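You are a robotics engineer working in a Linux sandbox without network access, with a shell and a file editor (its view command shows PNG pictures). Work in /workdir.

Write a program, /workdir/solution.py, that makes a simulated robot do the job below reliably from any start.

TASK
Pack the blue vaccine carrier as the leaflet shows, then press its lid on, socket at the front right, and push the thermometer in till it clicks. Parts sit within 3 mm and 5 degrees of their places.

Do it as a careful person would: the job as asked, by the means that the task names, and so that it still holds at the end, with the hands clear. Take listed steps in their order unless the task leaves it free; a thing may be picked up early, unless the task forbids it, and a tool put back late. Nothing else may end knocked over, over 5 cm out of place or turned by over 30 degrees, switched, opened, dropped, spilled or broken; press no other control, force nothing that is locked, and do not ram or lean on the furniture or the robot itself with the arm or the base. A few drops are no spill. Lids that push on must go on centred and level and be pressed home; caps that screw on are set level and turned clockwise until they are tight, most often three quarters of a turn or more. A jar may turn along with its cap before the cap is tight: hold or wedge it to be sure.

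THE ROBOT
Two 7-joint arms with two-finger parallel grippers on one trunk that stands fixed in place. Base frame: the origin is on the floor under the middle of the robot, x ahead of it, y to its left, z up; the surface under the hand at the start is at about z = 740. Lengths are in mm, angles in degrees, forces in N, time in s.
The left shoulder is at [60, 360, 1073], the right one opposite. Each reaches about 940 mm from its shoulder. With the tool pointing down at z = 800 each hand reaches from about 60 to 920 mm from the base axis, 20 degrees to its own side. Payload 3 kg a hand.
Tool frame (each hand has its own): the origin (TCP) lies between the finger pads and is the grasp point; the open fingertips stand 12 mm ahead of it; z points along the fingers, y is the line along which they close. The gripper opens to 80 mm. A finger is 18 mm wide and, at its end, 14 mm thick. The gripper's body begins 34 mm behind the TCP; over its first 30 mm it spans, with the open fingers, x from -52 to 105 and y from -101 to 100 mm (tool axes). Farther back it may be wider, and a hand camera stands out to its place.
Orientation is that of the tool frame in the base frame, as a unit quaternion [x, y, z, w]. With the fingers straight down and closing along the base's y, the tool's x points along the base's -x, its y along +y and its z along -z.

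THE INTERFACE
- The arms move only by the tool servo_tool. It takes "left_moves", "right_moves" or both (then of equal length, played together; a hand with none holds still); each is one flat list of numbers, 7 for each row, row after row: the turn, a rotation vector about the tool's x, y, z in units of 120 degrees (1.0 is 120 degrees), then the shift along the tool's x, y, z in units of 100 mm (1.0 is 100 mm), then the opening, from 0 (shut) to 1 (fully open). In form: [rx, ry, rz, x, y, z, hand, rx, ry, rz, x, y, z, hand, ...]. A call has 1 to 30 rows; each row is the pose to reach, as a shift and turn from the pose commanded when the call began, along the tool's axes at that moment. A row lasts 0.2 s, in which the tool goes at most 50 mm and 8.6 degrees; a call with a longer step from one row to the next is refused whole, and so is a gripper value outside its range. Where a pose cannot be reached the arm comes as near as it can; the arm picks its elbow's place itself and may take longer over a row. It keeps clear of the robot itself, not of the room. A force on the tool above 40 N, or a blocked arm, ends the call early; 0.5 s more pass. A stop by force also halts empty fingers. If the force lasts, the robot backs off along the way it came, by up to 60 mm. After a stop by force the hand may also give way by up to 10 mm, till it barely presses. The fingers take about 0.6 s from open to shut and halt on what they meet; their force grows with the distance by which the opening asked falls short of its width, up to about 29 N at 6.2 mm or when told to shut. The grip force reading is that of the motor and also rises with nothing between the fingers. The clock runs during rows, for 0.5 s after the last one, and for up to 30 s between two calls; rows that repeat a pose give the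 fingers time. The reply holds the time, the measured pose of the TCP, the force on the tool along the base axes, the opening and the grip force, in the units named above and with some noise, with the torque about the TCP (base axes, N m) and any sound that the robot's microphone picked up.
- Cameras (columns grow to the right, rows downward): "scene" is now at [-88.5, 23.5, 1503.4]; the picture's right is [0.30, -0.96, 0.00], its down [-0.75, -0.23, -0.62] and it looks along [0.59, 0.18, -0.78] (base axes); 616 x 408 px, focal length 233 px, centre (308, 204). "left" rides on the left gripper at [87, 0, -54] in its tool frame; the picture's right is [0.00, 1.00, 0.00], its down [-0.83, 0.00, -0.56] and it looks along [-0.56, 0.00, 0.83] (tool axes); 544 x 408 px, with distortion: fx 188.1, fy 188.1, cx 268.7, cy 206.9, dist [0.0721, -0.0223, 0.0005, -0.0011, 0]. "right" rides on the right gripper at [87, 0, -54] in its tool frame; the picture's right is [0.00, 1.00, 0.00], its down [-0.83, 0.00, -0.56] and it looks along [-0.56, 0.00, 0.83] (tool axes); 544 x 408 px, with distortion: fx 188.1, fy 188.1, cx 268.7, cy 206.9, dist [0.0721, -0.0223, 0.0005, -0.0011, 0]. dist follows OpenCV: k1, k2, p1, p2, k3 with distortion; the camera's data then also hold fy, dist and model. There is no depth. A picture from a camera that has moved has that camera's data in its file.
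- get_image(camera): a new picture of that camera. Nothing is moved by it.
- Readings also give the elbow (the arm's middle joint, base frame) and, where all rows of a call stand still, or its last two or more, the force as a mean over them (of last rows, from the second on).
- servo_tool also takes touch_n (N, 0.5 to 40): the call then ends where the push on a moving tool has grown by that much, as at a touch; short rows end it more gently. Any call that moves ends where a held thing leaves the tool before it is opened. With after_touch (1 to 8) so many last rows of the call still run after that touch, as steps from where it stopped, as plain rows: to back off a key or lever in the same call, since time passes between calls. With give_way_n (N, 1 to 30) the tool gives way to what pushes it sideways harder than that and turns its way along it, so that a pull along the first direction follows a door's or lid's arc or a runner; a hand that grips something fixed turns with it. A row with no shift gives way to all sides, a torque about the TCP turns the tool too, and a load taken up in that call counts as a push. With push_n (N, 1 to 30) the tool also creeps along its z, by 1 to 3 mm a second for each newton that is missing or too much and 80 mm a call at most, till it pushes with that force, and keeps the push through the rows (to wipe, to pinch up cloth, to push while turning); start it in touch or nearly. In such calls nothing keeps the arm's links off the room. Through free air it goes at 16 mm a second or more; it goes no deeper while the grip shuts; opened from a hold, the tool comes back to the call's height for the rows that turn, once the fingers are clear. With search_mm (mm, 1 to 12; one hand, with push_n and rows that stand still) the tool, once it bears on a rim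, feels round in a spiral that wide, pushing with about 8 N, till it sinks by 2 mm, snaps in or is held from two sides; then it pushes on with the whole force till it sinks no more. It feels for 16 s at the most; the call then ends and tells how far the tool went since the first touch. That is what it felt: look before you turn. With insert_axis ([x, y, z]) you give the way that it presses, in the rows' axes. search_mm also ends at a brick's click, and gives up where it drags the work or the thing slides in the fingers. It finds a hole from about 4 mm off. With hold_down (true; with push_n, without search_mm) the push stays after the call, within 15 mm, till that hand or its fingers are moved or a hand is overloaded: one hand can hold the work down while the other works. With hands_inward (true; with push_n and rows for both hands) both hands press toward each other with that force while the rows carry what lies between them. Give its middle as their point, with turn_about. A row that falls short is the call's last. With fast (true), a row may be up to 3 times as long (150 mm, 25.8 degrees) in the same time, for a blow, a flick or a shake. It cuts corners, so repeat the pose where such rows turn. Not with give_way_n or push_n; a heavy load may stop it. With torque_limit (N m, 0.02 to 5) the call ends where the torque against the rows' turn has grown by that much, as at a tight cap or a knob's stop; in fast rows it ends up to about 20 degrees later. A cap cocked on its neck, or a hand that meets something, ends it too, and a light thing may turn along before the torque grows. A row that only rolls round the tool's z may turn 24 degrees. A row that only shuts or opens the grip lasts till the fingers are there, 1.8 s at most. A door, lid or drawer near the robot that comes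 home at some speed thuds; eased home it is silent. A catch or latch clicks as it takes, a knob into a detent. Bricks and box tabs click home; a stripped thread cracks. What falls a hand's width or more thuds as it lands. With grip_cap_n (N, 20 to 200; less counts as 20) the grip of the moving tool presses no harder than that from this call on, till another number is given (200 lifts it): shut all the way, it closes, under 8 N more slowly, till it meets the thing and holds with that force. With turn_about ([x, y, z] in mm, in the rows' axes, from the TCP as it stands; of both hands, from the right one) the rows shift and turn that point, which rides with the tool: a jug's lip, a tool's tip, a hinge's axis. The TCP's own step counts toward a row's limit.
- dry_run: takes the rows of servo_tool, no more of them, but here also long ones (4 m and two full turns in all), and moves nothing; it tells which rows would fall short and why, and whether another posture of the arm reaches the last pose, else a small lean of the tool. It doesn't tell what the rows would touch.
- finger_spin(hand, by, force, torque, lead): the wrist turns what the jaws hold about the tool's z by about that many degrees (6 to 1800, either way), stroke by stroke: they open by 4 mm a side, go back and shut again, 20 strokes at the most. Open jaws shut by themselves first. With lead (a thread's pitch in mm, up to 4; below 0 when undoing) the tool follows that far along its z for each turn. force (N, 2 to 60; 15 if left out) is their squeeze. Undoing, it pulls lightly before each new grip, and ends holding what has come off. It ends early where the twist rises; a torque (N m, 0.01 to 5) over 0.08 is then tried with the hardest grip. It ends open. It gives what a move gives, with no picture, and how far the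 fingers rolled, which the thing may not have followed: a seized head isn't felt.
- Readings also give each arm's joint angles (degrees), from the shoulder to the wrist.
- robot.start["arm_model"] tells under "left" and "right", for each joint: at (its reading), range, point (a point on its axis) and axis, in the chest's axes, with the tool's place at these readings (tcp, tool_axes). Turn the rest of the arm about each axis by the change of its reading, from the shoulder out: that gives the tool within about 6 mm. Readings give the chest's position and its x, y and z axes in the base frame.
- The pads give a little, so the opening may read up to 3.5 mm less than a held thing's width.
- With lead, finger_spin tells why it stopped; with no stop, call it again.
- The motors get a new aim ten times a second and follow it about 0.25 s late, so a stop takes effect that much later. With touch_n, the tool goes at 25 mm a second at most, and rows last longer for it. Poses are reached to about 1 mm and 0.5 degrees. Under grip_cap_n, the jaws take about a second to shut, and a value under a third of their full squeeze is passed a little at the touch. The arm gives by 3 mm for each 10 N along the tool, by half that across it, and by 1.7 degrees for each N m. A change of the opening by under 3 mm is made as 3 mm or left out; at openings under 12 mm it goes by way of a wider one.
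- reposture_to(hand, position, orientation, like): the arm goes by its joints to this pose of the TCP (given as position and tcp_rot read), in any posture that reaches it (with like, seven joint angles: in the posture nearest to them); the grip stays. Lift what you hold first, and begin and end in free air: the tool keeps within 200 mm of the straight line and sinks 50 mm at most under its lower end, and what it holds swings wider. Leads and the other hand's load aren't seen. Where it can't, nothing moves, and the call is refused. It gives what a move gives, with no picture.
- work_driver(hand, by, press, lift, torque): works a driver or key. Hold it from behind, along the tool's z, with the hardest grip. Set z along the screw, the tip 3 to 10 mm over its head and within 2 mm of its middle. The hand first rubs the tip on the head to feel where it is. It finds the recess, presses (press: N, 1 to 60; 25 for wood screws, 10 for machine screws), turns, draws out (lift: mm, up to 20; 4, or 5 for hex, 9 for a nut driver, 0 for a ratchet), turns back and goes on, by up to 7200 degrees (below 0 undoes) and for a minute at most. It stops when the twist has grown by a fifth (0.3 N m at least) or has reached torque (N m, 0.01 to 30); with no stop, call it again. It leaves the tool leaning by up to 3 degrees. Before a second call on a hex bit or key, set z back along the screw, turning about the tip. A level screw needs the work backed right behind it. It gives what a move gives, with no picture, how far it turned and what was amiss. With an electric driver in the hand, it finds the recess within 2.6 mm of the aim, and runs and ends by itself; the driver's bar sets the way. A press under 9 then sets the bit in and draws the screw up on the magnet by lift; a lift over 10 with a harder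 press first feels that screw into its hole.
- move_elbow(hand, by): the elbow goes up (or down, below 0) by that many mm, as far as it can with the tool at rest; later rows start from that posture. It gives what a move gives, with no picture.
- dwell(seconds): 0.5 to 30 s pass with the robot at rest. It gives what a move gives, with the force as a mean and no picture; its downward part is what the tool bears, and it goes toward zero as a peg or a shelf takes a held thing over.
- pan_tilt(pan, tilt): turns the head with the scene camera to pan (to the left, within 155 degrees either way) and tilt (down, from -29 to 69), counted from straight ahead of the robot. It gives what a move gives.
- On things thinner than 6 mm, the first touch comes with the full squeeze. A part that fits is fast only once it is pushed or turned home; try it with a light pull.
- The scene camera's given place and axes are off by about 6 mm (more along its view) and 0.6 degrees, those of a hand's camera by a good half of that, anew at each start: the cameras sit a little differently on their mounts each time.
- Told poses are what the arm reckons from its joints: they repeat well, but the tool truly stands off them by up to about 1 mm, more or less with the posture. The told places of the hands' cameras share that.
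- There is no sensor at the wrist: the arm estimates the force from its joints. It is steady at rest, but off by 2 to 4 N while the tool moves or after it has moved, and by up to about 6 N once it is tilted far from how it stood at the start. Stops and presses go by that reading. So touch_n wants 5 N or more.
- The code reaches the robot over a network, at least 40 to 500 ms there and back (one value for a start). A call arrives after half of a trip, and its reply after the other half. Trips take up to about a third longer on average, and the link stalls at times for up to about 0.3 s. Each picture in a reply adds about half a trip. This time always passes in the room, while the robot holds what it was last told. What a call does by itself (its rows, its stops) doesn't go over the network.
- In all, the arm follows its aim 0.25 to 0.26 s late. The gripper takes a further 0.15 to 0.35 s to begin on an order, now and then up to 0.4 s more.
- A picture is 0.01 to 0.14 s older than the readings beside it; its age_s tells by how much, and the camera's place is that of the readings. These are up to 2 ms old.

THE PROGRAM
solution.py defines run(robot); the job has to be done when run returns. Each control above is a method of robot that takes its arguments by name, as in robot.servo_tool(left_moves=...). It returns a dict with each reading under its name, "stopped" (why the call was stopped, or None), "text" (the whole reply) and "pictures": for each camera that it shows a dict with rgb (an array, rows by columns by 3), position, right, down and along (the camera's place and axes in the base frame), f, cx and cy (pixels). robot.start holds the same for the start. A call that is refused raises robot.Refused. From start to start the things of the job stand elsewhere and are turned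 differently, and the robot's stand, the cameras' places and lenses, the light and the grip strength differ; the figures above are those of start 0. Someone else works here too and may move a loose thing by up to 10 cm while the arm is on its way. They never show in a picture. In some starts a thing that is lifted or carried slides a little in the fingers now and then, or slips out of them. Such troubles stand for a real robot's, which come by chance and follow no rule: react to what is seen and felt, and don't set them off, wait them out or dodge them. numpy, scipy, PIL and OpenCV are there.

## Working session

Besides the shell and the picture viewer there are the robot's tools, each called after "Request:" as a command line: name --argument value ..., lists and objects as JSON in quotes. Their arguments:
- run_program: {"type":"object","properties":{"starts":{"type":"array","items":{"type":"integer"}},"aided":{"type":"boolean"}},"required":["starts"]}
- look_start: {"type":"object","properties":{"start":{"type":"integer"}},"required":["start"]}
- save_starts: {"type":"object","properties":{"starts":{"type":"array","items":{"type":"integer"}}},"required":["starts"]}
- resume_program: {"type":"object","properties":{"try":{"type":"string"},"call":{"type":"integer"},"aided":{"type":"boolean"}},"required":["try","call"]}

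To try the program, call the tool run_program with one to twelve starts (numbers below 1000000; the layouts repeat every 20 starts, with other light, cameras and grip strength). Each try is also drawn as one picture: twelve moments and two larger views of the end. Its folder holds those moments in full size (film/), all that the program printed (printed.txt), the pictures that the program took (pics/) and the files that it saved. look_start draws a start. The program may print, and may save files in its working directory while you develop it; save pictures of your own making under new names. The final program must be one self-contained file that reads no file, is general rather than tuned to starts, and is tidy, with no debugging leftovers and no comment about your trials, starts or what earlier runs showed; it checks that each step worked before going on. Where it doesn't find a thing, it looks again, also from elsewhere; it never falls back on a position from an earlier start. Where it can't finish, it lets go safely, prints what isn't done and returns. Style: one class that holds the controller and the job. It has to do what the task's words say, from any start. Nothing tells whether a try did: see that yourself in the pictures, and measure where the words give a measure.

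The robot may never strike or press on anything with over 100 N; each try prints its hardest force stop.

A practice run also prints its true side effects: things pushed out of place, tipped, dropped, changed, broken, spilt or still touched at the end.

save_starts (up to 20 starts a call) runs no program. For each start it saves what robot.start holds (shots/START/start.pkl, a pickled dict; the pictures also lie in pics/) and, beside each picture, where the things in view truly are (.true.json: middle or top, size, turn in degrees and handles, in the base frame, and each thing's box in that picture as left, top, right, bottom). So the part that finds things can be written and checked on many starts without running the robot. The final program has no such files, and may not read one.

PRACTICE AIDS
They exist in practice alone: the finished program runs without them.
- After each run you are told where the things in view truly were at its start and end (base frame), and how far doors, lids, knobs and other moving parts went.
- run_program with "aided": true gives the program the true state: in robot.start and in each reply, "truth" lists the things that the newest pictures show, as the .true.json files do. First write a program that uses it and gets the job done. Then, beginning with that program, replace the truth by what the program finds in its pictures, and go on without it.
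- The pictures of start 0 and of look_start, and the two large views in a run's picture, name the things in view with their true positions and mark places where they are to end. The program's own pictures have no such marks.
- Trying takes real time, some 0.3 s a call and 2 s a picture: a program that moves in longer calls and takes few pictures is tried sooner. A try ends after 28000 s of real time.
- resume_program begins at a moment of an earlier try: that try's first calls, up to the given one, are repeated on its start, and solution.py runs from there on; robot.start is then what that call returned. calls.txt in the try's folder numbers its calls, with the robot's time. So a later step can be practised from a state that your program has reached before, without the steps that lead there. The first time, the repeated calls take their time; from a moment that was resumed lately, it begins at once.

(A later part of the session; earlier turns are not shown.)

```bash
cd /workdir && cat src/c_vision.py
```

```text
# ---------------------------------------------------------------- pictures

def make_view(picture, mount, width):
    """A hand camera's picture with its colour channels and the part of it that the gripper leaves free."""
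    left, _, right = np.linalg.svd(np.array([picture['right'], picture['down'], picture['along']]).T)
    told = frame(picture['position'], left @ right)
    light = (picture['rgb'].astype(np.float32) / 255) ** GAMMA
    view = SimpleNamespace(
        told=told, eye=told @ mount, focal=picture['f'], centre=np.array([picture['cx'], picture['cy']]),
        lens=picture['dist'], free=np.zeros(light.shape[:2], np.uint8),
        colours=cv2.GaussianBlur(light, (0, 0), 0.6) + (DARK / 255) ** GAMMA)
    view.free[4:-36, 4:-4] = 1
    for shape in FINGER_SHAPES:
        for side in (1, -1):
            corners = apply(inv(CAMERA @ mount), (shape + (0, width / 2, 0)) * (1, side, 1))
            cv2.fillConvexPoly(view.free, cv2.convexHull(to_pixels(view, corners).astype(np.int32)), 0)
    view.free = cv2.erode(view.free, np.ones((5, 5), np.uint8))
    return view


CAMERA = frame((87, 0, -54), np.array([[0, 1, 0], [-0.8269, 0, -0.5624], [-0.5624, 0, 0.8269]]).T)
GAMMA, DARK = 2.2, 25
ZENITH = (0, 0, 1e6)
CHANNELS = {'light': (1 / 3, 1 / 3, 1 / 3), 'blue': (-1, 0, 1), 'red': (1, -1, 0), 'yellow': (0.5, 0.5, -1)}


def to_pixels(view, points):
    """Points in the camera's axes, seen through its lens."""
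    x, y = np.moveaxis(points[..., :2] / np.maximum(points[..., 2:], 1.0), -1, 0)
    k1, k2, p1, p2, _ = view.lens
    r2 = np.minimum(x * x + y * y, 3.2)
    swell = 1 + k1 * r2 + k2 * r2 * r2
    return np.stack([x * swell + 2 * p1 * x * y + p2 * (r2 + 2 * x * x),
                     y * swell + p1 * (r2 + 2 * y * y) + 2 * p2 * x * y], -1) * view.focal + view.centre


def project(view, points):
    return to_pixels(view, (points - view.eye[:3, 3]) @ view.eye[:3, :3])


def sample(image, pixels, order=cv2.INTER_LINEAR):
    return cv2.remap(image, pixels.astype(np.float32), None, order)


FACETS = np.array([rot('z', angle)[:, 0] for angle in range(0, 360, 30)] + [(0, 0, 1), (0, 0, -1)])
EXTENTS = {kind: np.array([(solid @ FACETS.T).max(0) for solid in solids]) for kind, solids in SOLIDS.items()}


def hidden(eye, points, kind, pose, margin):
    """Which points lie behind a thing that is grown by margin."""
    back = inv(pose)
    start = FACETS @ apply(back, eye)
    run = apply(back, points) @ FACETS.T - start + 1e-9
    share = (EXTENTS[kind][:, None] + margin - start) / run
    enter = np.where(run < 0, share, 0).max(-1)
    return (enter < np.minimum(np.where(run > 0, share, 1).min(-1), 1)).any(0)


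def trace(view, kind, pose, others):
    """Visible points on a thing's outlines: their places on it, outward normals in the picture, outline numbers."""
    to_camera = inv(view.eye) @ pose
    points, tangents, numbers = [np.zeros((0, 3))], [np.zeros((0, 3))], [np.zeros(0, int)]
    for number, (corners, _, _) in enumerate(OUTLINES[kind]):
        seen = apply(to_camera, corners)
        if seen[:, 2].min() < 5:
            continue
        flat = seen[:, :2] / seen[:, 2:] * view.focal
        ring = cv2.convexHull(flat.astype(np.float32), returnPoints=False)[:, 0]
        after = np.roll(ring, -1)
        lengths = norm(flat[after] - flat[ring], axis=1)
        count = int(np.clip(6 * lengths.sum() ** 0.42, 16, 120))
        along = np.interp((np.arange(count) + 0.5) / count * lengths.sum(), np.r_[0, lengths.cumsum()],
                          np.arange(len(ring) + 1))
        side = along.astype(int)
        step = corners[after[side]] - corners[ring[side]]
        points.append(corners[ring[side]] + (along % 1)[:, None] * step)
        tangents.append(step / norm(step, axis=1, keepdims=True))
        numbers.append(np.full(count, number))
    points, tangents, numbers = map(np.concatenate, (points, tangents, numbers))
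    if len(points):
        world = apply(pose, points)
        keep = sample(view.free, project(view, world)[None], cv2.INTER_NEAREST)[0] > 0
        for other, place, margin in [(kind, pose, -1.2)] + [(*thing, 1.5) for thing in others]:
            keep[keep] = ~hidden(view.eye[:3, 3], world[keep], other, place, margin)
        points, tangents, numbers = points[keep], tangents[keep], numbers[keep]
    step = to_pixels(view, apply(to_camera, points + 0.3 * tangents)) - to_pixels(view, apply(to_camera, points))
    return points, step[:, ::-1] * (1, -1) / (norm(step, axis=1, keepdims=True) + 1e-9), numbers


STRIDE = 0.5


def edge_profiles(view, kind, pixels, normals, numbers, reach):
    """Along each normal, to reach pixels either way: belief in an edge of the expected colour, and its steepness."""
    offsets = np.arange(-reach - 2 * STRIDE, reach + 2.5 * STRIDE, STRIDE)
    lines = pixels[:, None] + offsets[:, None] * normals[:, None]
    across = normals[:, None, ::-1] * (1, -1)
    colours = sum(sample(view.colours, lines + shift * across) for shift in (-1.6, -0.8, 0, 0.8, 1.6))
    level = gaussian_filter1d(colours, 10, axis=1, mode='nearest')
    fall = (colours[:, :-4] - colours[:, 4:]) / level[:, 2:-2] / GAMMA
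    steep = norm(fall, axis=-1)
    strength = 0.7 * steep
    for number, (_, channel, sign) in enumerate(OUTLINES[kind]):
        if sign:
            strength[numbers == number] = np.maximum(fall[numbers == number] @ CHANNELS[channel] * sign, 0)
    belief = strength ** 2 / (strength ** 2 + FAINT ** 2)
    return belief, steep * belief


FAINT = 0.06


def measure(views, kind, pose, pivot, others, reach):
    """A thing's edge profiles in some views, and how far they move per step about the pivot and per step of the eye."""
    found = []
    for view in views:
        points, normals, numbers = trace(view, kind, pose, others)
        if not len(points):
            continue
        seen = apply(inv(view.eye) @ pose, points)
        pixels = to_pixels(view, seen)
        slope = np.stack([((to_pixels(view, seen + 0.1 * axis) - pixels) * normals).sum(1) * 10
                          for axis in np.eye(3)], 1)
        own, arms = slope @ (inv(view.eye) @ pivot)[:3, :3], apply(inv(pivot) @ pose, points)
        rates = np.hstack([own, np.radians(np.cross(arms, own)), -slope, -np.radians(np.cross(seen, slope))])
        found.append((*edge_profiles(view, kind, pixels, normals, numbers, reach), rates, numbers))
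    if not found:
        return None
    belief, steep, rates, numbers = map(np.concatenate, zip(*found))
    return SimpleNamespace(belief=belief, steep=steep, rates=rates, numbers=numbers)


def best_guess(edges, spread):
    """The step within spread that lays the outlines on the most edges, by a narrowing random search."""
    random = np.random.default_rng(0)
    rates = edges.rates[:, :6]
    peaks = edges.belief * (edges.steep >= maximum_filter1d(edges.steep, 5))
    middle, rows = (peaks.shape[1] - 1) / 2, np.arange(len(peaks))
    pool, scale = np.zeros((1, 6)), spread
    for blur in (4.0, 2.5, 1.5):
        table = gaussian_filter1d(maximum_filter1d(peaks, int(blur) // 2 * 2 + 1), blur / 2)
        table[:, [0, -1]] = 0
        steps = np.vstack([pool, pool[random.integers(len(pool), size=900)] + random.normal(size=(900, 6)) * scale])
        columns = np.clip(steps @ rates.T / STRIDE + middle + 0.5, 0, 2 * middle).astype(int)
        score = table[rows, columns].mean(1) - 0.004 * ((steps / (spread + 1e-9)) ** 2).sum(1)
        pool = steps[np.argsort(-score)[:12]]
        scale = np.minimum(scale, 0.25 * blur / (np.abs(rates).mean(0) + 1e-9))
    return pool[0]


def nearest_edges(edges):
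    """Offset of the steepest edge in each profile, and the belief in it."""
    rows, width = np.arange(len(edges.steep)), edges.steep.shape[1]
    top = edges.steep.argmax(1)
    inner = np.clip(top, 1, width - 2)
    before, peak, after = (edges.steep[rows, inner + k] for k in (-1, 0, 1))
    fine = np.clip(0.5 * (before - after) / np.minimum(before - 2 * peak + after, -1e-9), -1, 1)
    return (inner + fine - (width - 1) / 2) * STRIDE, edges.belief[rows, inner] * (top == inner)


def best_step(edges, mean, spread):
    """The step, about mean and within spread, that lays the outlines on their edges, by robust least squares.

    Blur makes outlines look a little larger or smaller than they are, so each may also swell as a whole.
    """
    offsets, trust = nearest_edges(edges)
    rates = edges.rates[:, :len(mean)]
    scaled = np.hstack([rates * spread, SWELL * np.eye(edges.numbers.max() + 1)[edges.numbers]])
    wanted, weights = offsets - rates @ mean, trust
    for _ in range(6):
        step = np.linalg.solve(scaled.T * weights @ scaled + STIFF * np.eye(scaled.shape[1]), scaled.T * weights @ wanted)
        weights = trust / (1 + ((wanted - scaled @ step) / 0.5) ** 2)
    return mean + step[:len(mean)] * spread


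SWELL, STIFF = 0.6, 1.5


def fit(views, kind, guess, spread, others=(), pivot=None, reaches=(14, 6, 2.5, 2), stress=0.5):
    """Lay a thing's outlines on the edges, its pose free by spread along and about the pivot's axes.

    Gives the pose and how well it fits: the share of the visible points that have an edge, as a geometric mean
    of the first outline (weighted by stress) and all the others.
    """
    pivot = upright(apply(guess, anchor(kind))) if pivot is None else pivot
    own, spread, step = inv(pivot) @ guess, np.array(spread, float), np.zeros(6)
    for reach in reaches:
        edges = measure(views, kind, pivot @ nudge(step) @ own, pivot @ nudge(step), others, reach)
        if edges is None:
            return guess, 0.0
        if reach > 3:
            near = 0.4 * reach / (np.abs(edges.rates[:, :6]).mean(0) + 1e-9)
            step = step + best_guess(edges, np.minimum(spread, near))
        else:
            step = step + best_step(edges, -step, spread)
    offsets, trust = nearest_edges(edges)
    hits, main = trust * (np.abs(offsets) < 1.0), edges.numbers == 0
    fit.parts = [hits[part].sum() / (part.sum() + 6) for part in (main, ~main)]
    return pivot @ nudge(step) @ own, float(fit.parts[0] ** stress * fit.parts[1] ** (1 - stress))


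def calibrate(views, carrier):
    """How a camera truly sits on its mount, and the carrier's pose, from several views of the carrier."""
    spread, step = np.array([30, 30, 0, 0, 0, 10, 2.5, 2.5, 2.5, 0.35, 0.35, 0.35]), np.zeros(12)
    for reach in (10, 7, 5, 3, 2, 2, 2):
        pose = carrier @ nudge(step)
        edges = measure(views, 'carrier', pose, pose, (), reach)
        if reach > 2:
            edges.belief[edges.numbers > 1] = 0
        step = step + best_step(edges, -step, spread)
        for view in views:
            view.eye = view.told @ nudge(step[6:])
    return nudge(step[6:]), carrier @ nudge(step)


def refit(view, kind, guess, spread, others=(), pivot=None, stress=0.5):
    """As fit, for a thing that is most likely where it was: a far-off pose is taken only if it fits clearly better."""
    near = fit([view], kind, guess, spread, others, pivot, (3, 2.5, 2, 2), stress)
    far = fit([view], kind, guess, spread, others, pivot, (20, 10, 5, 2.5, 2, 2), stress)
    return far if far[1] > near[1] + 0.03 else near


def anchor(kind):
    """The middle of the top of a thing's first outline."""
    return np.array([0, 0, OUTLINES[kind][0][0][:, 2].max()])


def likely_spots(view, kind, area, others):
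    """Free places (and yaws) where the picture, laid flat at a thing's height, has the colour pattern of its top."""
    cell, channel = 2.5, OUTLINES[kind][0][1]
    xs, ys = np.meshgrid(np.arange(*area[:2], cell), np.arange(*area[2:], cell))
    places = np.dstack([xs, ys, np.full(xs.shape, TRAY + anchor(kind)[2])])
    pixels = project(view, places)
    shown = (sample(view.free, pixels, cv2.INTER_NEAREST) > 0) & ((places - view.eye[:3, 3]) @ view.eye[:3, 2] > 20)
    flat = np.log(sample(view.colours, pixels) + 1e-6) @ np.float32(CHANNELS[channel]) / GAMMA
    flat = np.tanh(4 * (cv2.GaussianBlur(flat, (0, 0), 1.2) - cv2.GaussianBlur(flat, (0, 0), 4))) * shown
    half = int(max(norm(corners[:, :2], axis=1).max() for corners, name, _ in OUTLINES[kind] if name == channel) / cell) + 10
    yaws = np.arange(0, PERIOD[kind], 5) if half > 25 else [0]
    scores = []
    for yaw in yaws:
        pattern = np.zeros((2 * half + 1,) * 2, np.float32)
        for corners, name, sign in OUTLINES[kind]:
            if name == channel:
                shape = np.round((corners @ rot('z', yaw).T)[:, :2] / cell + half).astype(np.int32)
                pattern += cv2.fillConvexPoly(np.zeros_like(pattern), cv2.convexHull(shape), sign)
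        pattern = cv2.GaussianBlur(pattern, (0, 0), 1.5) - cv2.GaussianBlur(pattern, (0, 0), 4)
        scores.append(cv2.filter2D(flat, -1, pattern / np.abs(pattern).sum(), borderType=cv2.BORDER_CONSTANT))
    best = np.max(scores, 0)
    peaks = np.argwhere((best == maximum_filter(best, 9)) & (best > 0.05))
    for thing in others:
        spots = places[tuple(peaks.T)]
        peaks = peaks[~hidden(view.eye[:3, 3], spots, *thing, 3.0) & ~hidden(ZENITH, spots * (1, 1, 0), *thing, 3.0)]
    peaks = sorted(map(tuple, peaks), key=lambda peak: -best[peak])[:4 + 2 * COUNT[kind]]
    return [(places[peak], yaws[int(np.argmax([score[peak] for score in scores]))] if half > 25 else None)
            for peak in peaks]


def search(views, kind, area, others, rests):
    """Every thing of a kind that the views show in an area, resting in one of the given ways; the best first."""
    found, tried = [], []
    for view in views:
        eye = view.eye[:3, 3]
        for spot, seen_yaw in likely_spots(view, kind, area, others):
            if any(norm(spot - other) < 8 for other in tried):
                continue
            tried.append(spot)
            for tilt, foot in rests:
                rest = frame((0, 0, foot), rot('y', tilt))
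                top = apply(rest, anchor(kind))
                place = eye + (spot - eye) * (top[2] - eye[2]) / (spot[2] - eye[2])
                yaws = np.arange(0, 360 if tilt else PERIOD[kind], 20) if tilt or seen_yaw is None else [seen_yaw]
                tries = [fit(views, kind, upright(place, yaw) @ frame(-top) @ rest, (4, 4, 1.5, 0, 0, 6), others,
                             reaches=(7, 2.5)) for yaw in yaws]
                pose = max(tries, key=lambda one: one[1])[0]
                pose, quality = fit(views, kind, pose, (3, 3, 1, 0, 0, 3), others, reaches=(3, 2.5, 2))
                found.append((pose, quality * (0.85 if tilt else 1.0)))
    return distinct(kind, found)


def distinct(kind, found):
    """The best of those fits that stand for one and the same thing, the best first."""
    kept = []
    for pose, quality in sorted(found, key=lambda one: -one[1]):
        if all(norm(apply(pose, anchor(kind)) - apply(other, anchor(kind))) > 18 for other, _ in kept):
            kept.append((pose, quality))
    return kept
```

```bash
cd /workdir && sed -n 245,335p src/e_job.py; cat ev.sh exp.py show.py vt.py; ls runs
```

```text
    def follow_rack(self, view, cover):
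        """Refine the carrier's pose by the rack in it, so that the places for the vials lie on the cups."""
        place = PLACES['rack'][0]
        others = [thing for thing in self.things() if thing[0] != 'rack'] + cover
        pose, quality = fit([view], 'rack', at_height(self.carrier, TABLE) @ place, (1, 1, 0, 0, 0, 1), others,
                            reaches=(4, 2.5, 2, 2), stress=0)
        self.note('cups', 'rack', quality, pose, (pose - self.carrier @ place)[:3, 3])
        if quality > 0.3:
            self.carrier = pose @ inv(place)

    def look_into_carrier(self, hand, yaw=None):
        """A view of the carrier from above in which it was found again, or None."""
        yaw = self.wrist_yaw(hand, self.aim[hand])[0] if yaw is None else yaw
        top = 165 if self.packed['lid'] else 120
        for turn, distance in ((0, 190), (35, 260), (-35, 300)):
            facing = heading(self.carrier[:3, 3] - self.shoulder[hand]) + turn if turn else yaw
            view = self.look(hand, self.carrier[:3, 3] + (0, 0, top), facing, 10, distance, 975)
            if self.follow_carrier(view):
                return view
        return None

    def find(self, *kinds):
        """Look for the things of these kinds that are not packed yet, from one lookout after another."""
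        found = {kind: [] for kind in kinds}
        for kind in kinds:
            self.loose[kind] = []
        yaw, lean = ((0, 18), (25, 28), (-25, 12))[self.searches % 3]
        self.searches += 1
        for hand, targets in sorted(LOOKOUTS, key=lambda lookout: lookout[0] != USUAL_HAND[kinds[0]]):
            self.make_way_for(hand)
            points = apply(self.carrier, [(*target, 30) for target in targets])
            views = [self.look(hand, point, yaw, lean, 300) for point in points]
            for kind in kinds:
                wanted = COUNT[kind] - len(self.packed[kind])
                if len(self.loose[kind]) < wanted:
                    self.loose[kind] = []
                    found[kind] = distinct(kind, found[kind] + self.spot(views, kind, points.mean(0), 325))
                    self.loose[kind] = [pose for pose, _ in found[kind][:wanted]]
            self.straighten(hand)
            if all(len(self.loose[kind]) + len(self.packed[kind]) == COUNT[kind] for kind in kinds):
                return

    def find_near(self, hand, kind, pose):
        """Look closely, from two sides, for a thing that was at about this pose."""
        self.make_way_for(hand)
        point = np.append(pose[:2, 3], TRAY + 30)
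        bearing = heading(point - self.shoulder[hand]) - 15 * SIDES[hand]
        views = [self.look(hand, point, bearing + turn, 22, 220) for turn in (-35, 35)]
        self.loose[kind] = [other for other in self.loose[kind] if norm((other - pose)[:2, 3]) > 130]
        wanted = COUNT[kind] - len(self.packed[kind]) - len(self.loose[kind])
        self.loose[kind] += [other for other, _ in self.spot(views, kind, point, 150)[:wanted]]

    def spot(self, views, kind, point, reach):
        """The things of a kind, other than the known ones, that the views show clearly within reach of a point."""
        x, y = point[:2]
        area = (max(x - reach, 150), min(x + reach, self.carrier[0, 3] + 330), y - reach, y + reach)
        results = search(views, kind, area, self.things(), RESTS[kind])
        self.note('search', kind, [(pose[:2, 3].round(), round(tilt_of(pose)), round(q, 2)) for pose, q in results[:6] if q > 0.3])
        return [(pose, quality) for pose, quality in results if quality > 0.42 and not self.at_carrier(pose)]

    def at_carrier(self, pose):
        return np.abs(apply(inv(self.carrier), pose[:3, 3])[:2]).max() < 105

    # ------------------------------------------------------------ planning a move

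    def open_places(self, kind):
        return [place for place in PLACES[kind]
                if all(norm(place[:2, 3] - pose[:2, 3]) > 15 for pose in self.packed[kind])]

    def plans(self, kind, pose, goals, things):
        """Ways to take a thing and set it down at one of the goals without touching other things, the best first."""
        height, width, opening = GRIPS[kind]
        near_pick, near_put = height_map(things, 5), height_map(things, 2)
        wide, narrow = hand_points(opening), hand_points(width + 10)
        if tilt_of(pose) > 10:
            yaws = heading(pose[:3, 2]) + np.array([0, 180])
        else:
            yaws = yaw_of(pose) + {'pack': np.array([0, 180]), 'lid': np.array([90, 270]),
                                   'foam': np.arange(6, 360, 90)}.get(kind, np.arange(0, 360, 15))
        plans, rated = [], {}
        for hand, yaw, pitch in product(SIDES, yaws, PITCHES.get(kind, (0, -6, -12, -18, -24, -30, 8, 15))):
            pick = tool(apply(pose, (0, 0, height)), yaw, pitch) @ frame((0, 0, -3))
            strain = max(self.strain(hand, raised(pick, lift)) for lift in (0, 50, 130))
            if strain == np.inf or headroom(near_pick, apply(pick, wide)) < 2:
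                continue
            held = inv(pick) @ pose
            for goal, turn in product(goals, range(0, 360, max(PERIOD[kind], 15))):
                put = upright(goal[:3, 3], turn) @ frame(axes=goal[:3, :3]) @ inv(held)
                key = (hand, *np.round(put[:3, 3]), *np.round(put[:3, 0], 2))
                if key not in rated:
#!/bin/bash
# anomalies in a run
for d in runs/$1_*; do echo "== $d"; grep -E "EVENT|REFUSED| met |let go False|not taken|not reach|lowered ([4-9]|[1-9][0-9])" $d/log.txt | grep -v "EVENT snap" | sed -e 's/; the commanded pose is now the measured one//' -e 's/stopped in row/row/' -e 's/(the readings are from after the stop)//' | cut -c1-150 | uniq | head -${2:-12}; done
# python3 exp.py body.py : solution.py = sources + a small experiment
import sys,glob
s=''.join(open(f).read() for f in sorted(glob.glob('/workdir/src/*.py')) if 'z_dev' not in f)
s+='''
np.set_printoptions(precision=1,suppress=True,linewidth=200)
class X(Packer):
    def __init__(s,robot):
        s.robot,s.state=robot,robot.start; s.aim={h:s.measured(h) for h in SIDES}; s.opening={'left':80.,'right':80.}
        s.shoulder={'left':np.array([60,360,1073.]),'right':np.array([60,-360,1073.])}
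    def tell(s,hand,word,*names):
        st=s.state; r=s.robot.get_image(camera=hand)
        print(word,np.array(st[hand+'_position']),'F',st[hand+'_force'],st.get('heard'),(st['stopped'] or '')[:50],[(t['centre'],t['tilt']) for t in r.get('truth',[]) if t['name'] in names])
'''+open(sys.argv[1]).read()
open('/workdir/solution.py','w').write(s)
# python3 show.py run_dir n1 n2 ... : pictures with the program's belief drawn in
from vt import *
def one(f,sc=1.5):
    p=load(f); v=mk(p,p['mount']); items=list(p['things'])
    if 'plan' in p and p['tag'].endswith('align'): items=[(p['plan']['kind'],p['tcp']@p['plan']['held'])]+items
    im=v.rgb[:,:,::-1].astype(np.float32); im=(255*(im/np.percentile(im,99.5)).clip(0,1)**0.75).astype(np.uint8); im=cv2.resize(im,None,fx=sc,fy=sc,interpolation=cv2.INTER_CUBIC)
    cols=[(0,0,255),(0,255,0),(0,255,255),(255,0,255),(255,255,0),(0,128,255)]
    if not RAW:
      for k,T in items:
        P,n,num=trace(v,k,T,[o for o in items if o[1] is not T])
        if len(P):
          for u,i in zip(project(v,apply(T,P)),num): cv2.circle(im,tuple(int(round(x)) for x in ((u+.5)*sc-.5)),1,cols[i%6],-1)
    im=np.ascontiguousarray(im[::-1,::-1]); cv2.putText(im,os.path.basename(f)[:-4]+' '+p['hand'],(5,18),0,0.6,(255,255,255),2); return im
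RAW='raw' in sys.argv; args=[a for a in sys.argv[1:] if a!='raw']
if __name__=='__main__':
    fs=[]; d=None
    for a in args:
        if a.isdigit(): fs+=glob.glob(f'{d}/p{int(a):03d}_*.pkl')
        else: d=a if '/' in a else 'runs/'+a
    tile([one(f,1.5 if len(fs)<5 else 1) for f in fs],2 if len(fs)<5 else 3)
# offline test helpers
import glob,pickle,os,time,sys
for f in ('a_geometry','b_models','c_vision'): exec(open(f'/workdir/src/{f}.py').read())
np.set_printoptions(precision=2,suppress=True,linewidth=170)
NAMES={'insulated carrier':'carrier','ice pack':'pack','vial rack':'rack','vaccine vial':'vial','foam pad':'foam','carrier lid':'lid','dial thermometer':'dial'}
def load(f):
    p=pickle.load(open(f,'rb'))
    if p['rgb'].ndim<3: p['rgb']=cv2.imdecode(p['rgb'],1)
    p['file']=f; return p
def truth(p):
    out=[]
    for t in p['truth']:
        if t['name'] in NAMES:
            k=NAMES[t['name']]; c=np.array(t['centre']); T=upright(c-[0,0,t['size'][2]/2],t['yaw']+90)
            if k=='carrier': T[2,3]=740
            elif t['tilt']<3: T[2,3]=t['foot_top_z'][0]
            out.append((k,T,t))
    return out
def mk(p,mount=np.eye(4)):
    v=make_view(p,mount,p['width']); v.rgb=p['rgb']; return v
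def draw(v,items,sc=3,r=None,others=(),mask=False):
    im=v.rgb[:,:,::-1].astype(np.float32)
    if r is not None:
        k,T=items[0]; u=project(v,apply(T,np.concatenate([o[0] for o in OUTLINES[k]]).mean(0))).astype(int); x0,y0=np.clip(u-r,0,(544-2*r,408-2*r)); im=im[y0:y0+2*r,x0:x0+2*r]
    else: x0=y0=0
    im=(255*(im/np.percentile(im,99.5)).clip(0,1)**0.75).astype(np.uint8); im=cv2.resize(im,None,fx=sc,fy=sc,interpolation=cv2.INTER_CUBIC)
    cols=[(0,0,255),(0,255,0),(0,255,255),(255,0,255),(255,255,0),(0,128,255)]
    for k,T in items:
        P,n,num=trace(v,k,T,others)
        for u,i in zip(project(v,apply(T,P)),num): cv2.circle(im,tuple(int(round(x)) for x in ((u-(x0,y0)+.5)*sc-.5)),1,cols[i%6],-1)
    if mask:
        c,_=cv2.findContours(v.free,cv2.RETR_LIST,cv2.CHAIN_APPROX_SIMPLE); cv2.polylines(im,[((a-(x0,y0))*sc).astype(np.int32) for a in c],True,(255,255,255),1)
    return np.ascontiguousarray(im[::-1,::-1])
def tile(ims,cols,out='/workdir/pics/m.png'):
    h=max(i.shape[0] for i in ims);w=max(i.shape[1] for i in ims)
    W=np.zeros((h*((len(ims)+cols-1)//cols),w*cols,3),np.uint8)
    for k,i in enumerate(ims): W[h*(k//cols):h*(k//cols)+i.shape[0],w*(k%cols):w*(k%cols)+i.shape[1]]=i
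    cv2.imwrite(out,W)
RUNS=[f'runs/007_start{s}' for s in (0,2,3,4,5,6)]
def mounts(): return pickle.load(open('/workdir/mounts.pkl','rb'))
def target(p,kind):
    ts=truth(p); c=[t for t in ts if t[0]==kind]
    if not c: return None,None
    t=min(c,key=lambda t:norm(t[1][:2,3]-p['tcp'][:2,3])); return t,[(o[0],o[1]) for o in ts if o is not t]
def pics(tag,runs=None):
    M=mounts()
    for d in runs or RUNS:
        for f in sorted(glob.glob(f'{d}/p*_{tag}.pkl')):
            p=load(f); yield p,mk(p,M[d,p['hand']])
_mc={}
def mount_of(d,hand):
    if not _mc: _mc.update(mounts())
    if (d,hand) not in _mc:
        ps=[p for p in map(load,sorted(glob.glob(f'{d}/p*_cal*.pkl'))) if p['hand']==hand][-5:]; vs=[mk(p) for p in ps]
        _mc[d,hand]=calibrate(vs,fit(vs,'carrier',at_height(ps[0]['carrier'],740),(5,5,0,0,0,2))[0])[0]; pickle.dump(_mc,open('/workdir/mounts.pkl','wb'))
    return _mc[d,hand]
def get(f):
    if not f.endswith('pkl'): f=glob.glob(f+'*')[0]
    p=load(f); return p,mk(p,mount_of(os.path.dirname(f),p['hand']))
002_start0
003_start1
003_start6
004_start6
005_start19
006_start1
007_start0
007_start2
007_start3
007_start4
007_start5
007_start6
008_start3
009_start10
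009_start11
009_start6
009_start7
009_start8
009_start9
010_start10
010_start11
010_start12
010_start13
010_start6
010_start7
010_start8
010_start9
011_start0
011_start13
011_start14
011_start15
011_start16
011_start17
011_start18
011_start19
011_start6
011_start8
012_start18
013_start18
```

View /workdir/start0/pics/000_scene.png

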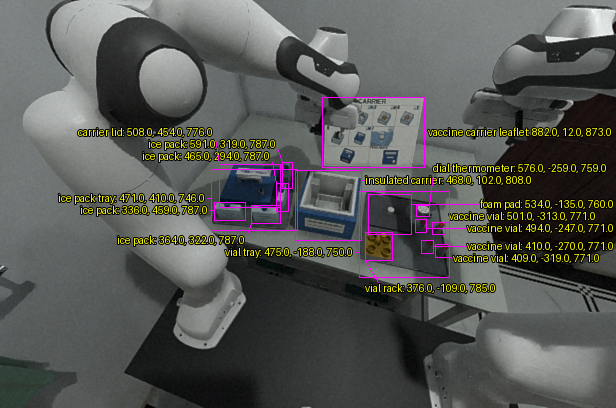

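```bash
cd /workdir && grep -hE "touched|pressed|check dial|follow lid|EVENT.*(pop|snap)" runs/011_start{6,8,13,14}/log.txt | cut -c1-190; cat t39.py; cat e2.py
```

```text
[464] p63 touched 1.74 stopped in row 9 (left hand): the force on the tool changed  None
   [468] EVENT snap  [499.0, 83.3, 921.0]
[468] p63 pressed 0.54 None snap [-9.6, 7.7, 26.3]
[474] p64 follow lid 0.78 [ 0.2 -0.3 -0. ]
[506] p69 follow lid 0.5 [-0.9  0.5  0.2]
[515] p69 touched 5.41 stopped in row 9 (right hand): the force on the tool changed None
   [522] EVENT snap, pop stopped in row 15 (right hand): it sank and bears again, or is held from two sides; the commanded pose is now the measured one [439.2, 21.2, 929.4]
[522] p69 pressed 2.61 stopped in row 15 (right hand): it sank and bears again, or  snap, pop [-0.3, -0.5, -2.7]
[527] p70 follow lid 0.68 [-0.1 -0.9  0. ]
[527] p70 check dial 0.57 err[-0.7 -0.  -2.1] yaw 0.0 tilt 0/1 [-0.2  0.  -0.2] [0.1 0.  0. ]
[458] p67 touched 2.2 stopped in row 9 (left hand): the force on the tool changed  None
   [462] EVENT snap  [461.3, 47.9, 920.8]
[462] p67 pressed 0.8 None snap [-9.1, 10.6, 28.3]
[467] p68 follow lid 0.83 [-0.2 -0.1 -0. ]
[501] p73 follow lid 0.39 [0.3 0.8 0.4]
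[506] p73 touched 9.52 stopped in row 7 (right hand): the force on the tool changed None
   [512] EVENT snap stopped in row 15 (right hand): it sank and bears again, or is held from two sides; the commanded pose is now the measured one [407.5, -16.3, 922.7]
[512] p73 pressed -3.88 stopped in row 15 (right hand): it sank and bears again, or  snap [1.2, 0.0, -1.1]
[516] p74 follow lid 0.71 [-0.3 -0.5 -0.3]
[516] p74 check dial 0.85 err[ 0.1 -0.3 -0.1] yaw 0.0 tilt 0/0 [ 0.1 -0.1 -0.2] [ 0. -0.  0.]
[469] p64 touched 2.26 stopped in row 9 (left hand): the force on the tool changed  None
   [473] EVENT snap  [465.8, 134.3, 920.7]
[473] p64 pressed 0.86 None snap [-8.8, 2.7, 25.8]
[478] p65 follow lid 0.72 [ 0.3 -0.1  0. ]
[512] p70 follow lid 0.4 [-0.9  1.2  0.4]
[517] p70 touched 9.49 stopped in row 7 (right hand): the force on the tool changed None
   [523] EVENT snap stopped in row 15 (right hand): it sank and bears again, or is held from two sides; the commanded pose is now the measured one [402.3, 78.0, 922.6]
[523] p70 pressed -4.01 stopped in row 15 (right hand): it sank and bears again, or  snap [0.7, 0.1, 3.0]
[527] p71 follow lid 0.73 [-0.6 -0.5 -0.3]
[527] p71 check dial 0.85 err[-0.6  0.9 -0.4] yaw 0.0 tilt 0/0 [ 0.3 -0.3 -0.3] [-0. -0. -0.]
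[479] p64 touched 1.7 stopped in row 8 (left hand): the force on the tool changed  None
   [483] EVENT snap  [517.2, 128.0, 920.7]
[483] p64 pressed 0.5 None snap [-13.1, 5.9, 27.2]
[488] p65 follow lid 0.8 [-0.1 -0.1 -0. ]
[524] p70 follow lid 0.61 [ 0.9 -0.4  0.3]
[532] p70 touched 9.25 stopped in row 7 (right hand): the force on the tool changed None
   [537] EVENT snap stopped in row 15 (right hand): it sank and bears again, or is held from two sides; the commanded pose is now the measured one [441.3, 89.7, 925.6]
[537] p70 pressed -0.65 stopped in row 15 (right hand): it sank and bears again, or  snap [-1.0, 0.8, 2.2]
[542] p71 follow lid 0.69 [-0.6 -0.  -0.2]
[542] p71 check dial 0.85 err[-0.7 -0.3 -0.3] yaw 0.0 tilt 0/1 [ 0.4 -0.2 -0.3] [-0.1  0.  -0. ]
from vt import *
def pairs(kind):
    for f in sorted(glob.glob(f'runs/0[01][0189]_start*/p*_{kind}_at.pkl')):
        n=int(os.path.basename(f)[1:4]); g=glob.glob(os.path.dirname(f)+f'/p{n-1:03d}_{kind}_pre.pkl')
        if g and '009' not in f:
            a,b=load(g[0]),load(f); yield a,mk(a,a['mount']),b,mk(b,b['mount'])
if __name__=='__main__':
  full=list(OUTLINES['foam']); E=[]
  for a,va,b,vb in pairs('foam'):
    t=[t for t in b['truth'] if t['name']=='foam pad'][0]; T=upright((*t['centre'][:2],744),t['yaw']); oth=[x for x in b['things'] if x[0]!='foam']; R=b['tcp'][:3,:3]; row=[]
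    for outl,vs in ((full,[va,vb]),(full[:1],[va,vb]),(full[:1],[vb]),(full[:1],[va]),(full[1:],[va,vb]),(full[1:],[vb])):
        OUTLINES['foam']=outl; P,q=fit(vs,'foam',T,(2,2,0,0,0,2),oth,reaches=(4,3,2,2)); row+=list(((P-T)[:3,3]@R)[:2])
    OUTLINES['foam']=full; E.append(row); print(a['file'][5:17],np.array(row).round(1))
  E=np.array(E); print(E.mean(0).round(2),E.std(0).round(2))
def run(robot):
    x=X(robot); h='right'; x.opening[h]=50
    def foam():
        r=robot.get_image(camera=h); t=[t for t in r['truth'] if t['name']=='foam pad'][0]; m=x.measured(h)
        return f"w {x.state[h+'_gripper_width']} grip {x.state[h+'_gripper_force']} theta {wrap(t['yaw']-yaw_of(m@frame(axes=DOWN)),90):.1f} in tool {apply(inv(m),t['centre'])} tilt {t['tilt']} size {t['size']} {x.state['stopped']}"
    home=x.aim[h].copy()
    for w in (21,19,17,0):
        x.jaws(h,w); x.play(h,[x.aim[h]]*3); print(w,'shut',foam())
        x.go(h,raised(home,60),step=12); print('  up',foam())
        x.go(h,raised(home,60)@frame((40,0,0)),raised(home,60),step=20); print('  moved',foam())
        x.go(h,home,step=8,touch_n=7); x.jaws(h,50); x.go(h,home)
```

```bash
cd /workdir && tail -30 runs/011_start6/calls.txt | cut -c1-260; cat runs/011_start6/printed.txt | tail
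```

```text
279 476.0 s servo_tool
280 478.7 s servo_tool
281 482.3 s servo_tool
282 482.4 s get_image
283 485.6 s servo_tool
284 485.6 s get_image
285 488.3 s dry_run
286 491.6 s servo_tool
287 491.7 s get_image
288 492.9 s servo_tool
289 494.9 s servo_tool
290 495.0 s get_image
291 497.1 s servo_tool
292 502.3 s servo_tool
293 506.0 s servo_tool
294 506.1 s get_image
295 507.2 s servo_tool
296 508.7 s servo_tool
297 509.7 s servo_tool
298 510.7 s servo_tool
299 511.6 s servo_tool
300 512.7 s servo_tool
301 515.0 s servo_tool
302 522.0 s servo_tool
303 523.6 s servo_tool
304 525.0 s servo_tool
305 526.9 s servo_tool
306 527.0 s get_image
307 530.1 s servo_tool
308 533.3 s servo_tool
The carrier is packed and shut, and the thermometer is in its socket.
clock 533.3 pictures 70 cpu 16
```

```bash
cd /workdir && for d in runs/009_* runs/01[01]_*; do grep -B6 -A1 "left the tool" $d/log.txt | grep -E "plan|EVENT" | tail -3 | sed -e 's/; the commanded pose is now the measured one//' -e 's/stopped in row/row/' | cut -c1-140 | sed "s|^|${d:5} |"; done
```

```text
009_start8 [268] p45 plan vial right 5.45 21.5 True [ 479.7 -353.1  743.4]
009_start8    [278] EVENT None row 6 (right hand): the held thing left the tool [480.7, -352.5, 923.8]
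010_start12 [146] p25 plan pack left 0.93 0.5 True [498.2 252.1 743.4]
010_start12    [156] EVENT None row 4 (left hand): the held thing left the tool [497.9, 251.9, 904.3]
010_start13 [321] p50 plan vial left 9.18 21.5 True [ 324.6 -266.   743.6]
010_start13    [334] EVENT thud row 7 (left hand): the held thing left the tool [324.0, -268.1, 942.8]
010_start13    [336] EVENT thud, thud, thud  [323.9, -268.1, 942.7]
010_start6    [76] EVENT None row 10 (left hand): the held thing left the tool [498.1, 147.5, 858.1]
010_start6 [241] p46 plan pack left 0.96 0.5 True [419.6 283.9 744.7]
010_start6    [250] EVENT None row 4 (left hand): the held thing left the tool [419.6, 284.1, 898.3]
010_start8 [151] p26 plan pack right 3.29 0.5 True [339.9 284.9 744.2]
010_start8    [164] EVENT None row 5 (right hand): the held thing left the tool [339.0, 285.6, 930.6]
011_start15 [190] p25 plan pack left 3.6 8.21 True [302.7 454.3 743.9]
011_start15    [205] EVENT None row 7 (left hand): the held thing left the tool [304.0, 453.7, 878.5]
011_start17 [133] p21 plan pack left 1.03 0.5 True [595.3 429.3 744.8]
011_start17    [147] EVENT None row 5 (left hand): the held thing left the tool [596.0, 428.6, 857.3]
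```

```bash
cd /workdir && sed -n 333,345p src/e_job.py; ls runs/011_start15 | head -8; ls runs/011_start15 | tail -8; cat plan_test.py
```

```text
                put = upright(goal[:3, 3], turn) @ frame(axes=goal[:3, :3]) @ inv(held)
                key = (hand, *np.round(put[:3, 3]), *np.round(put[:3, 0], 2))
                if key not in rated:
                    effort = max(self.strain(hand, raised(put, lift)) for lift in (0, 130))
                    drop = max(0, 1.5 - headroom(near_put, apply(put, narrow))) if effort < np.inf else 0
                    if kind == 'vial':
                        eye, mouth = raised(put @ CAMERA, drop)[:3, 3], apply(goal, [(0, 0, 25)])
                        effort += 5 * any(hidden(eye, mouth, *thing, 4.0)[0] for thing in things)
                    rated[key] = effort, drop
                effort, drop = rated[key]
                if effort == np.inf or drop > {'vial': 26, 'pack': 16, 'rack': 16}.get(kind, 0):
                    continue
                first, second = self.wrist_yaw(hand, pick)[0], self.wrist_yaw(hand, put)[0]
arm.txt
calls.txt
film
film.png
log.txt
p001_find_carrier.pkl
p002_calibrate_camera.pkl
p003_calibrate_camera.pkl
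p147_find.pkl
p148_find.pkl
p149_pack_pre.pkl
p150_find_near.pkl
p151_find_near.pkl
pics
printed.txt
solution.py
import sys,pickle,json,glob
src=''.join(open(f).read() for f in sorted(glob.glob('/workdir/src/*.py')) if 'z_dev' not in f); exec(src)
np.set_printoptions(precision=0,suppress=True,linewidth=200)
TN={'insulated carrier':'carrier','ice pack':'pack','vial rack':'rack','vaccine vial':'vial','foam pad':'foam','carrier lid':'lid','dial thermometer':'dial'}
class Fake:
    def __init__(s,st): s.start=st
def world(s):
    st=pickle.load(open(f'shots/{s}/start.pkl','rb')); P=Packer(Fake(st)); P.reachable=lambda *a:True; P.make_way_for=lambda h:None
    seen=[]
    for cam in ('scene','left','right'):
        j=json.load(open(f'shots/{s}/pics/000_{cam}.true.json')); j=j if isinstance(j,list) else j.get('things',j)
        for t in j:
            k=TN.get(t['name'])
            if k and not any(n==k and norm(np.subtract(c,t['centre']))<3 for n,c in seen):
                seen.append((k,t['centre'])); c=t['centre']
                if k=='carrier': P.carrier=upright((c[0],c[1],TABLE),wrap(t['yaw'],90))
                else: P.loose[k].append(upright((c[0],c[1],TRAY),t['yaw']+90))
    return P
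if __name__=='__main__':
  for s in map(int,sys.argv[1:]):
    P=world(s); out=[]
    for k in ['pack']*4+['rack']+['vial']*4+['foam','lid','dial']:
        for _ in range(3):
            if not P.loose[k]: out.append(k+'?'); break
            p=P.choose(k)
            if p is None: out.append(k+' NONE'); break
            P.loose[k]=[o for o in P.loose[k] if o is not p.pose]
            pick=p.pose@inv(p.held); put=p.goal@inv(p.held); other=P.shoulder['left' if p.hand=='right' else 'right']
            d=min(norm((x[:3,3]-other)[:2]) for x in (pick,put))
            out.append(f"{k[0]}{p.hand[0].upper()}{p.cost:.1f}"+(f"/t{tilt_of(pick@frame(axes=DOWN)):.0f}" if tilt_of(pick@frame(axes=DOWN))>1 else '')+(f"/d{p.drop:.0f}" if p.drop>1 and k!='vial' else '')+(f"/X{d:.0f}" if d<400 else '')+('' if p.place is not None else '>relay'))
            if p.place is None: P.loose[k].append(p.goal); continue
            P.packed[k].append(p.place)
            if k in('rack','foam'): P.free_spots.append(p.pose[:2,3])
            break
    print(s,' '.join(out),flush=True)
```

```bash
cd /workdir && sed -n '/p25 plan/,+22p' runs/011_start15/log.txt | cut -c1-170; ls runs/011_start15/*.pkl | sed -n 26,32p; ls runs/011_start14/*vial_pre*; python3 show.py 011_start15 28 29 011_start14 $(ls runs/011_start14/*vial_pre* | head -1 | sed 's/.*\/p0*//;s/_.*//') $(ls runs/011_start14/*vial_at* | head -1 | sed 's/.*\/p0*//;s/_.*//') raw
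```

```text
[190] p25 plan pack left 3.6 8.21 True [302.7 454.3 743.9]
[196] p26 above pack 0.74 err[ 0.4  0.3 -0.1] yaw -0.7 tilt 0/0
[200] p27 close pack 0.6 err[ 0.3 -0.6  0. ] yaw -0.6 tilt 0/0 [-0.4  0.4  0.2]
[203] p27 gripped 19.5
   [205] EVENT None stopped in row 7 (left hand): the held thing left the tool; the commanded pose is now the measured one [304.0, 453.7, 878.5]
[205] p27 let go False stopped in row 7 (left hand): the held thing left the tool; 
[215] p29 search pack []
[222] p31 search pack [(([722., 330.]), 0, 0.36)]
[229] p33 search pack [(([697., 313.]), 0, 0.32)]
[236] p35 search pack []
[254] p37 search pack []
[268] p39 search pack [(([285., -90.]), 0, 0.42), (([334., -68.]), 0, 0.31)]
[277] p39 plan pack left 0.67 0.5 True [284.7 -89.9 743.8]
[283] p40 above pack 0.19 err[-205.  -233.5  -16.1] yaw -88.1 tilt 0/0
[283] p40 not taken None
[297] p42 search pack []
[311] p44 search pack [(([471., 210.]), 0, 0.34), (([526., 350.]), 0, 0.31)]
[320] p46 search pack [(([702., 342.]), 0, 0.33), (([708., 316.]), 0, 0.31)]
[328] p48 search pack []
[348] p50 search pack []
[356] p52 search pack [(([750., 118.]), 0, 0.33)]
[364] p54 search pack []
[381] p56 search pack [(([225., 451.]), 0, 0.3)]
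runs/011_start15/p026_pack_pre.pkl
runs/011_start15/p027_pack_at.pkl
runs/011_start15/p028_find_near.pkl
runs/011_start15/p029_find_near.pkl
runs/011_start15/p030_find.pkl
runs/011_start15/p031_find.pkl
runs/011_start15/p032_find.pkl
runs/011_start14/p037_vial_pre.pkl
runs/011_start14/p042_vial_pre.pkl
runs/011_start14/p047_vial_pre.pkl
runs/011_start14/p052_vial_pre.pkl
```

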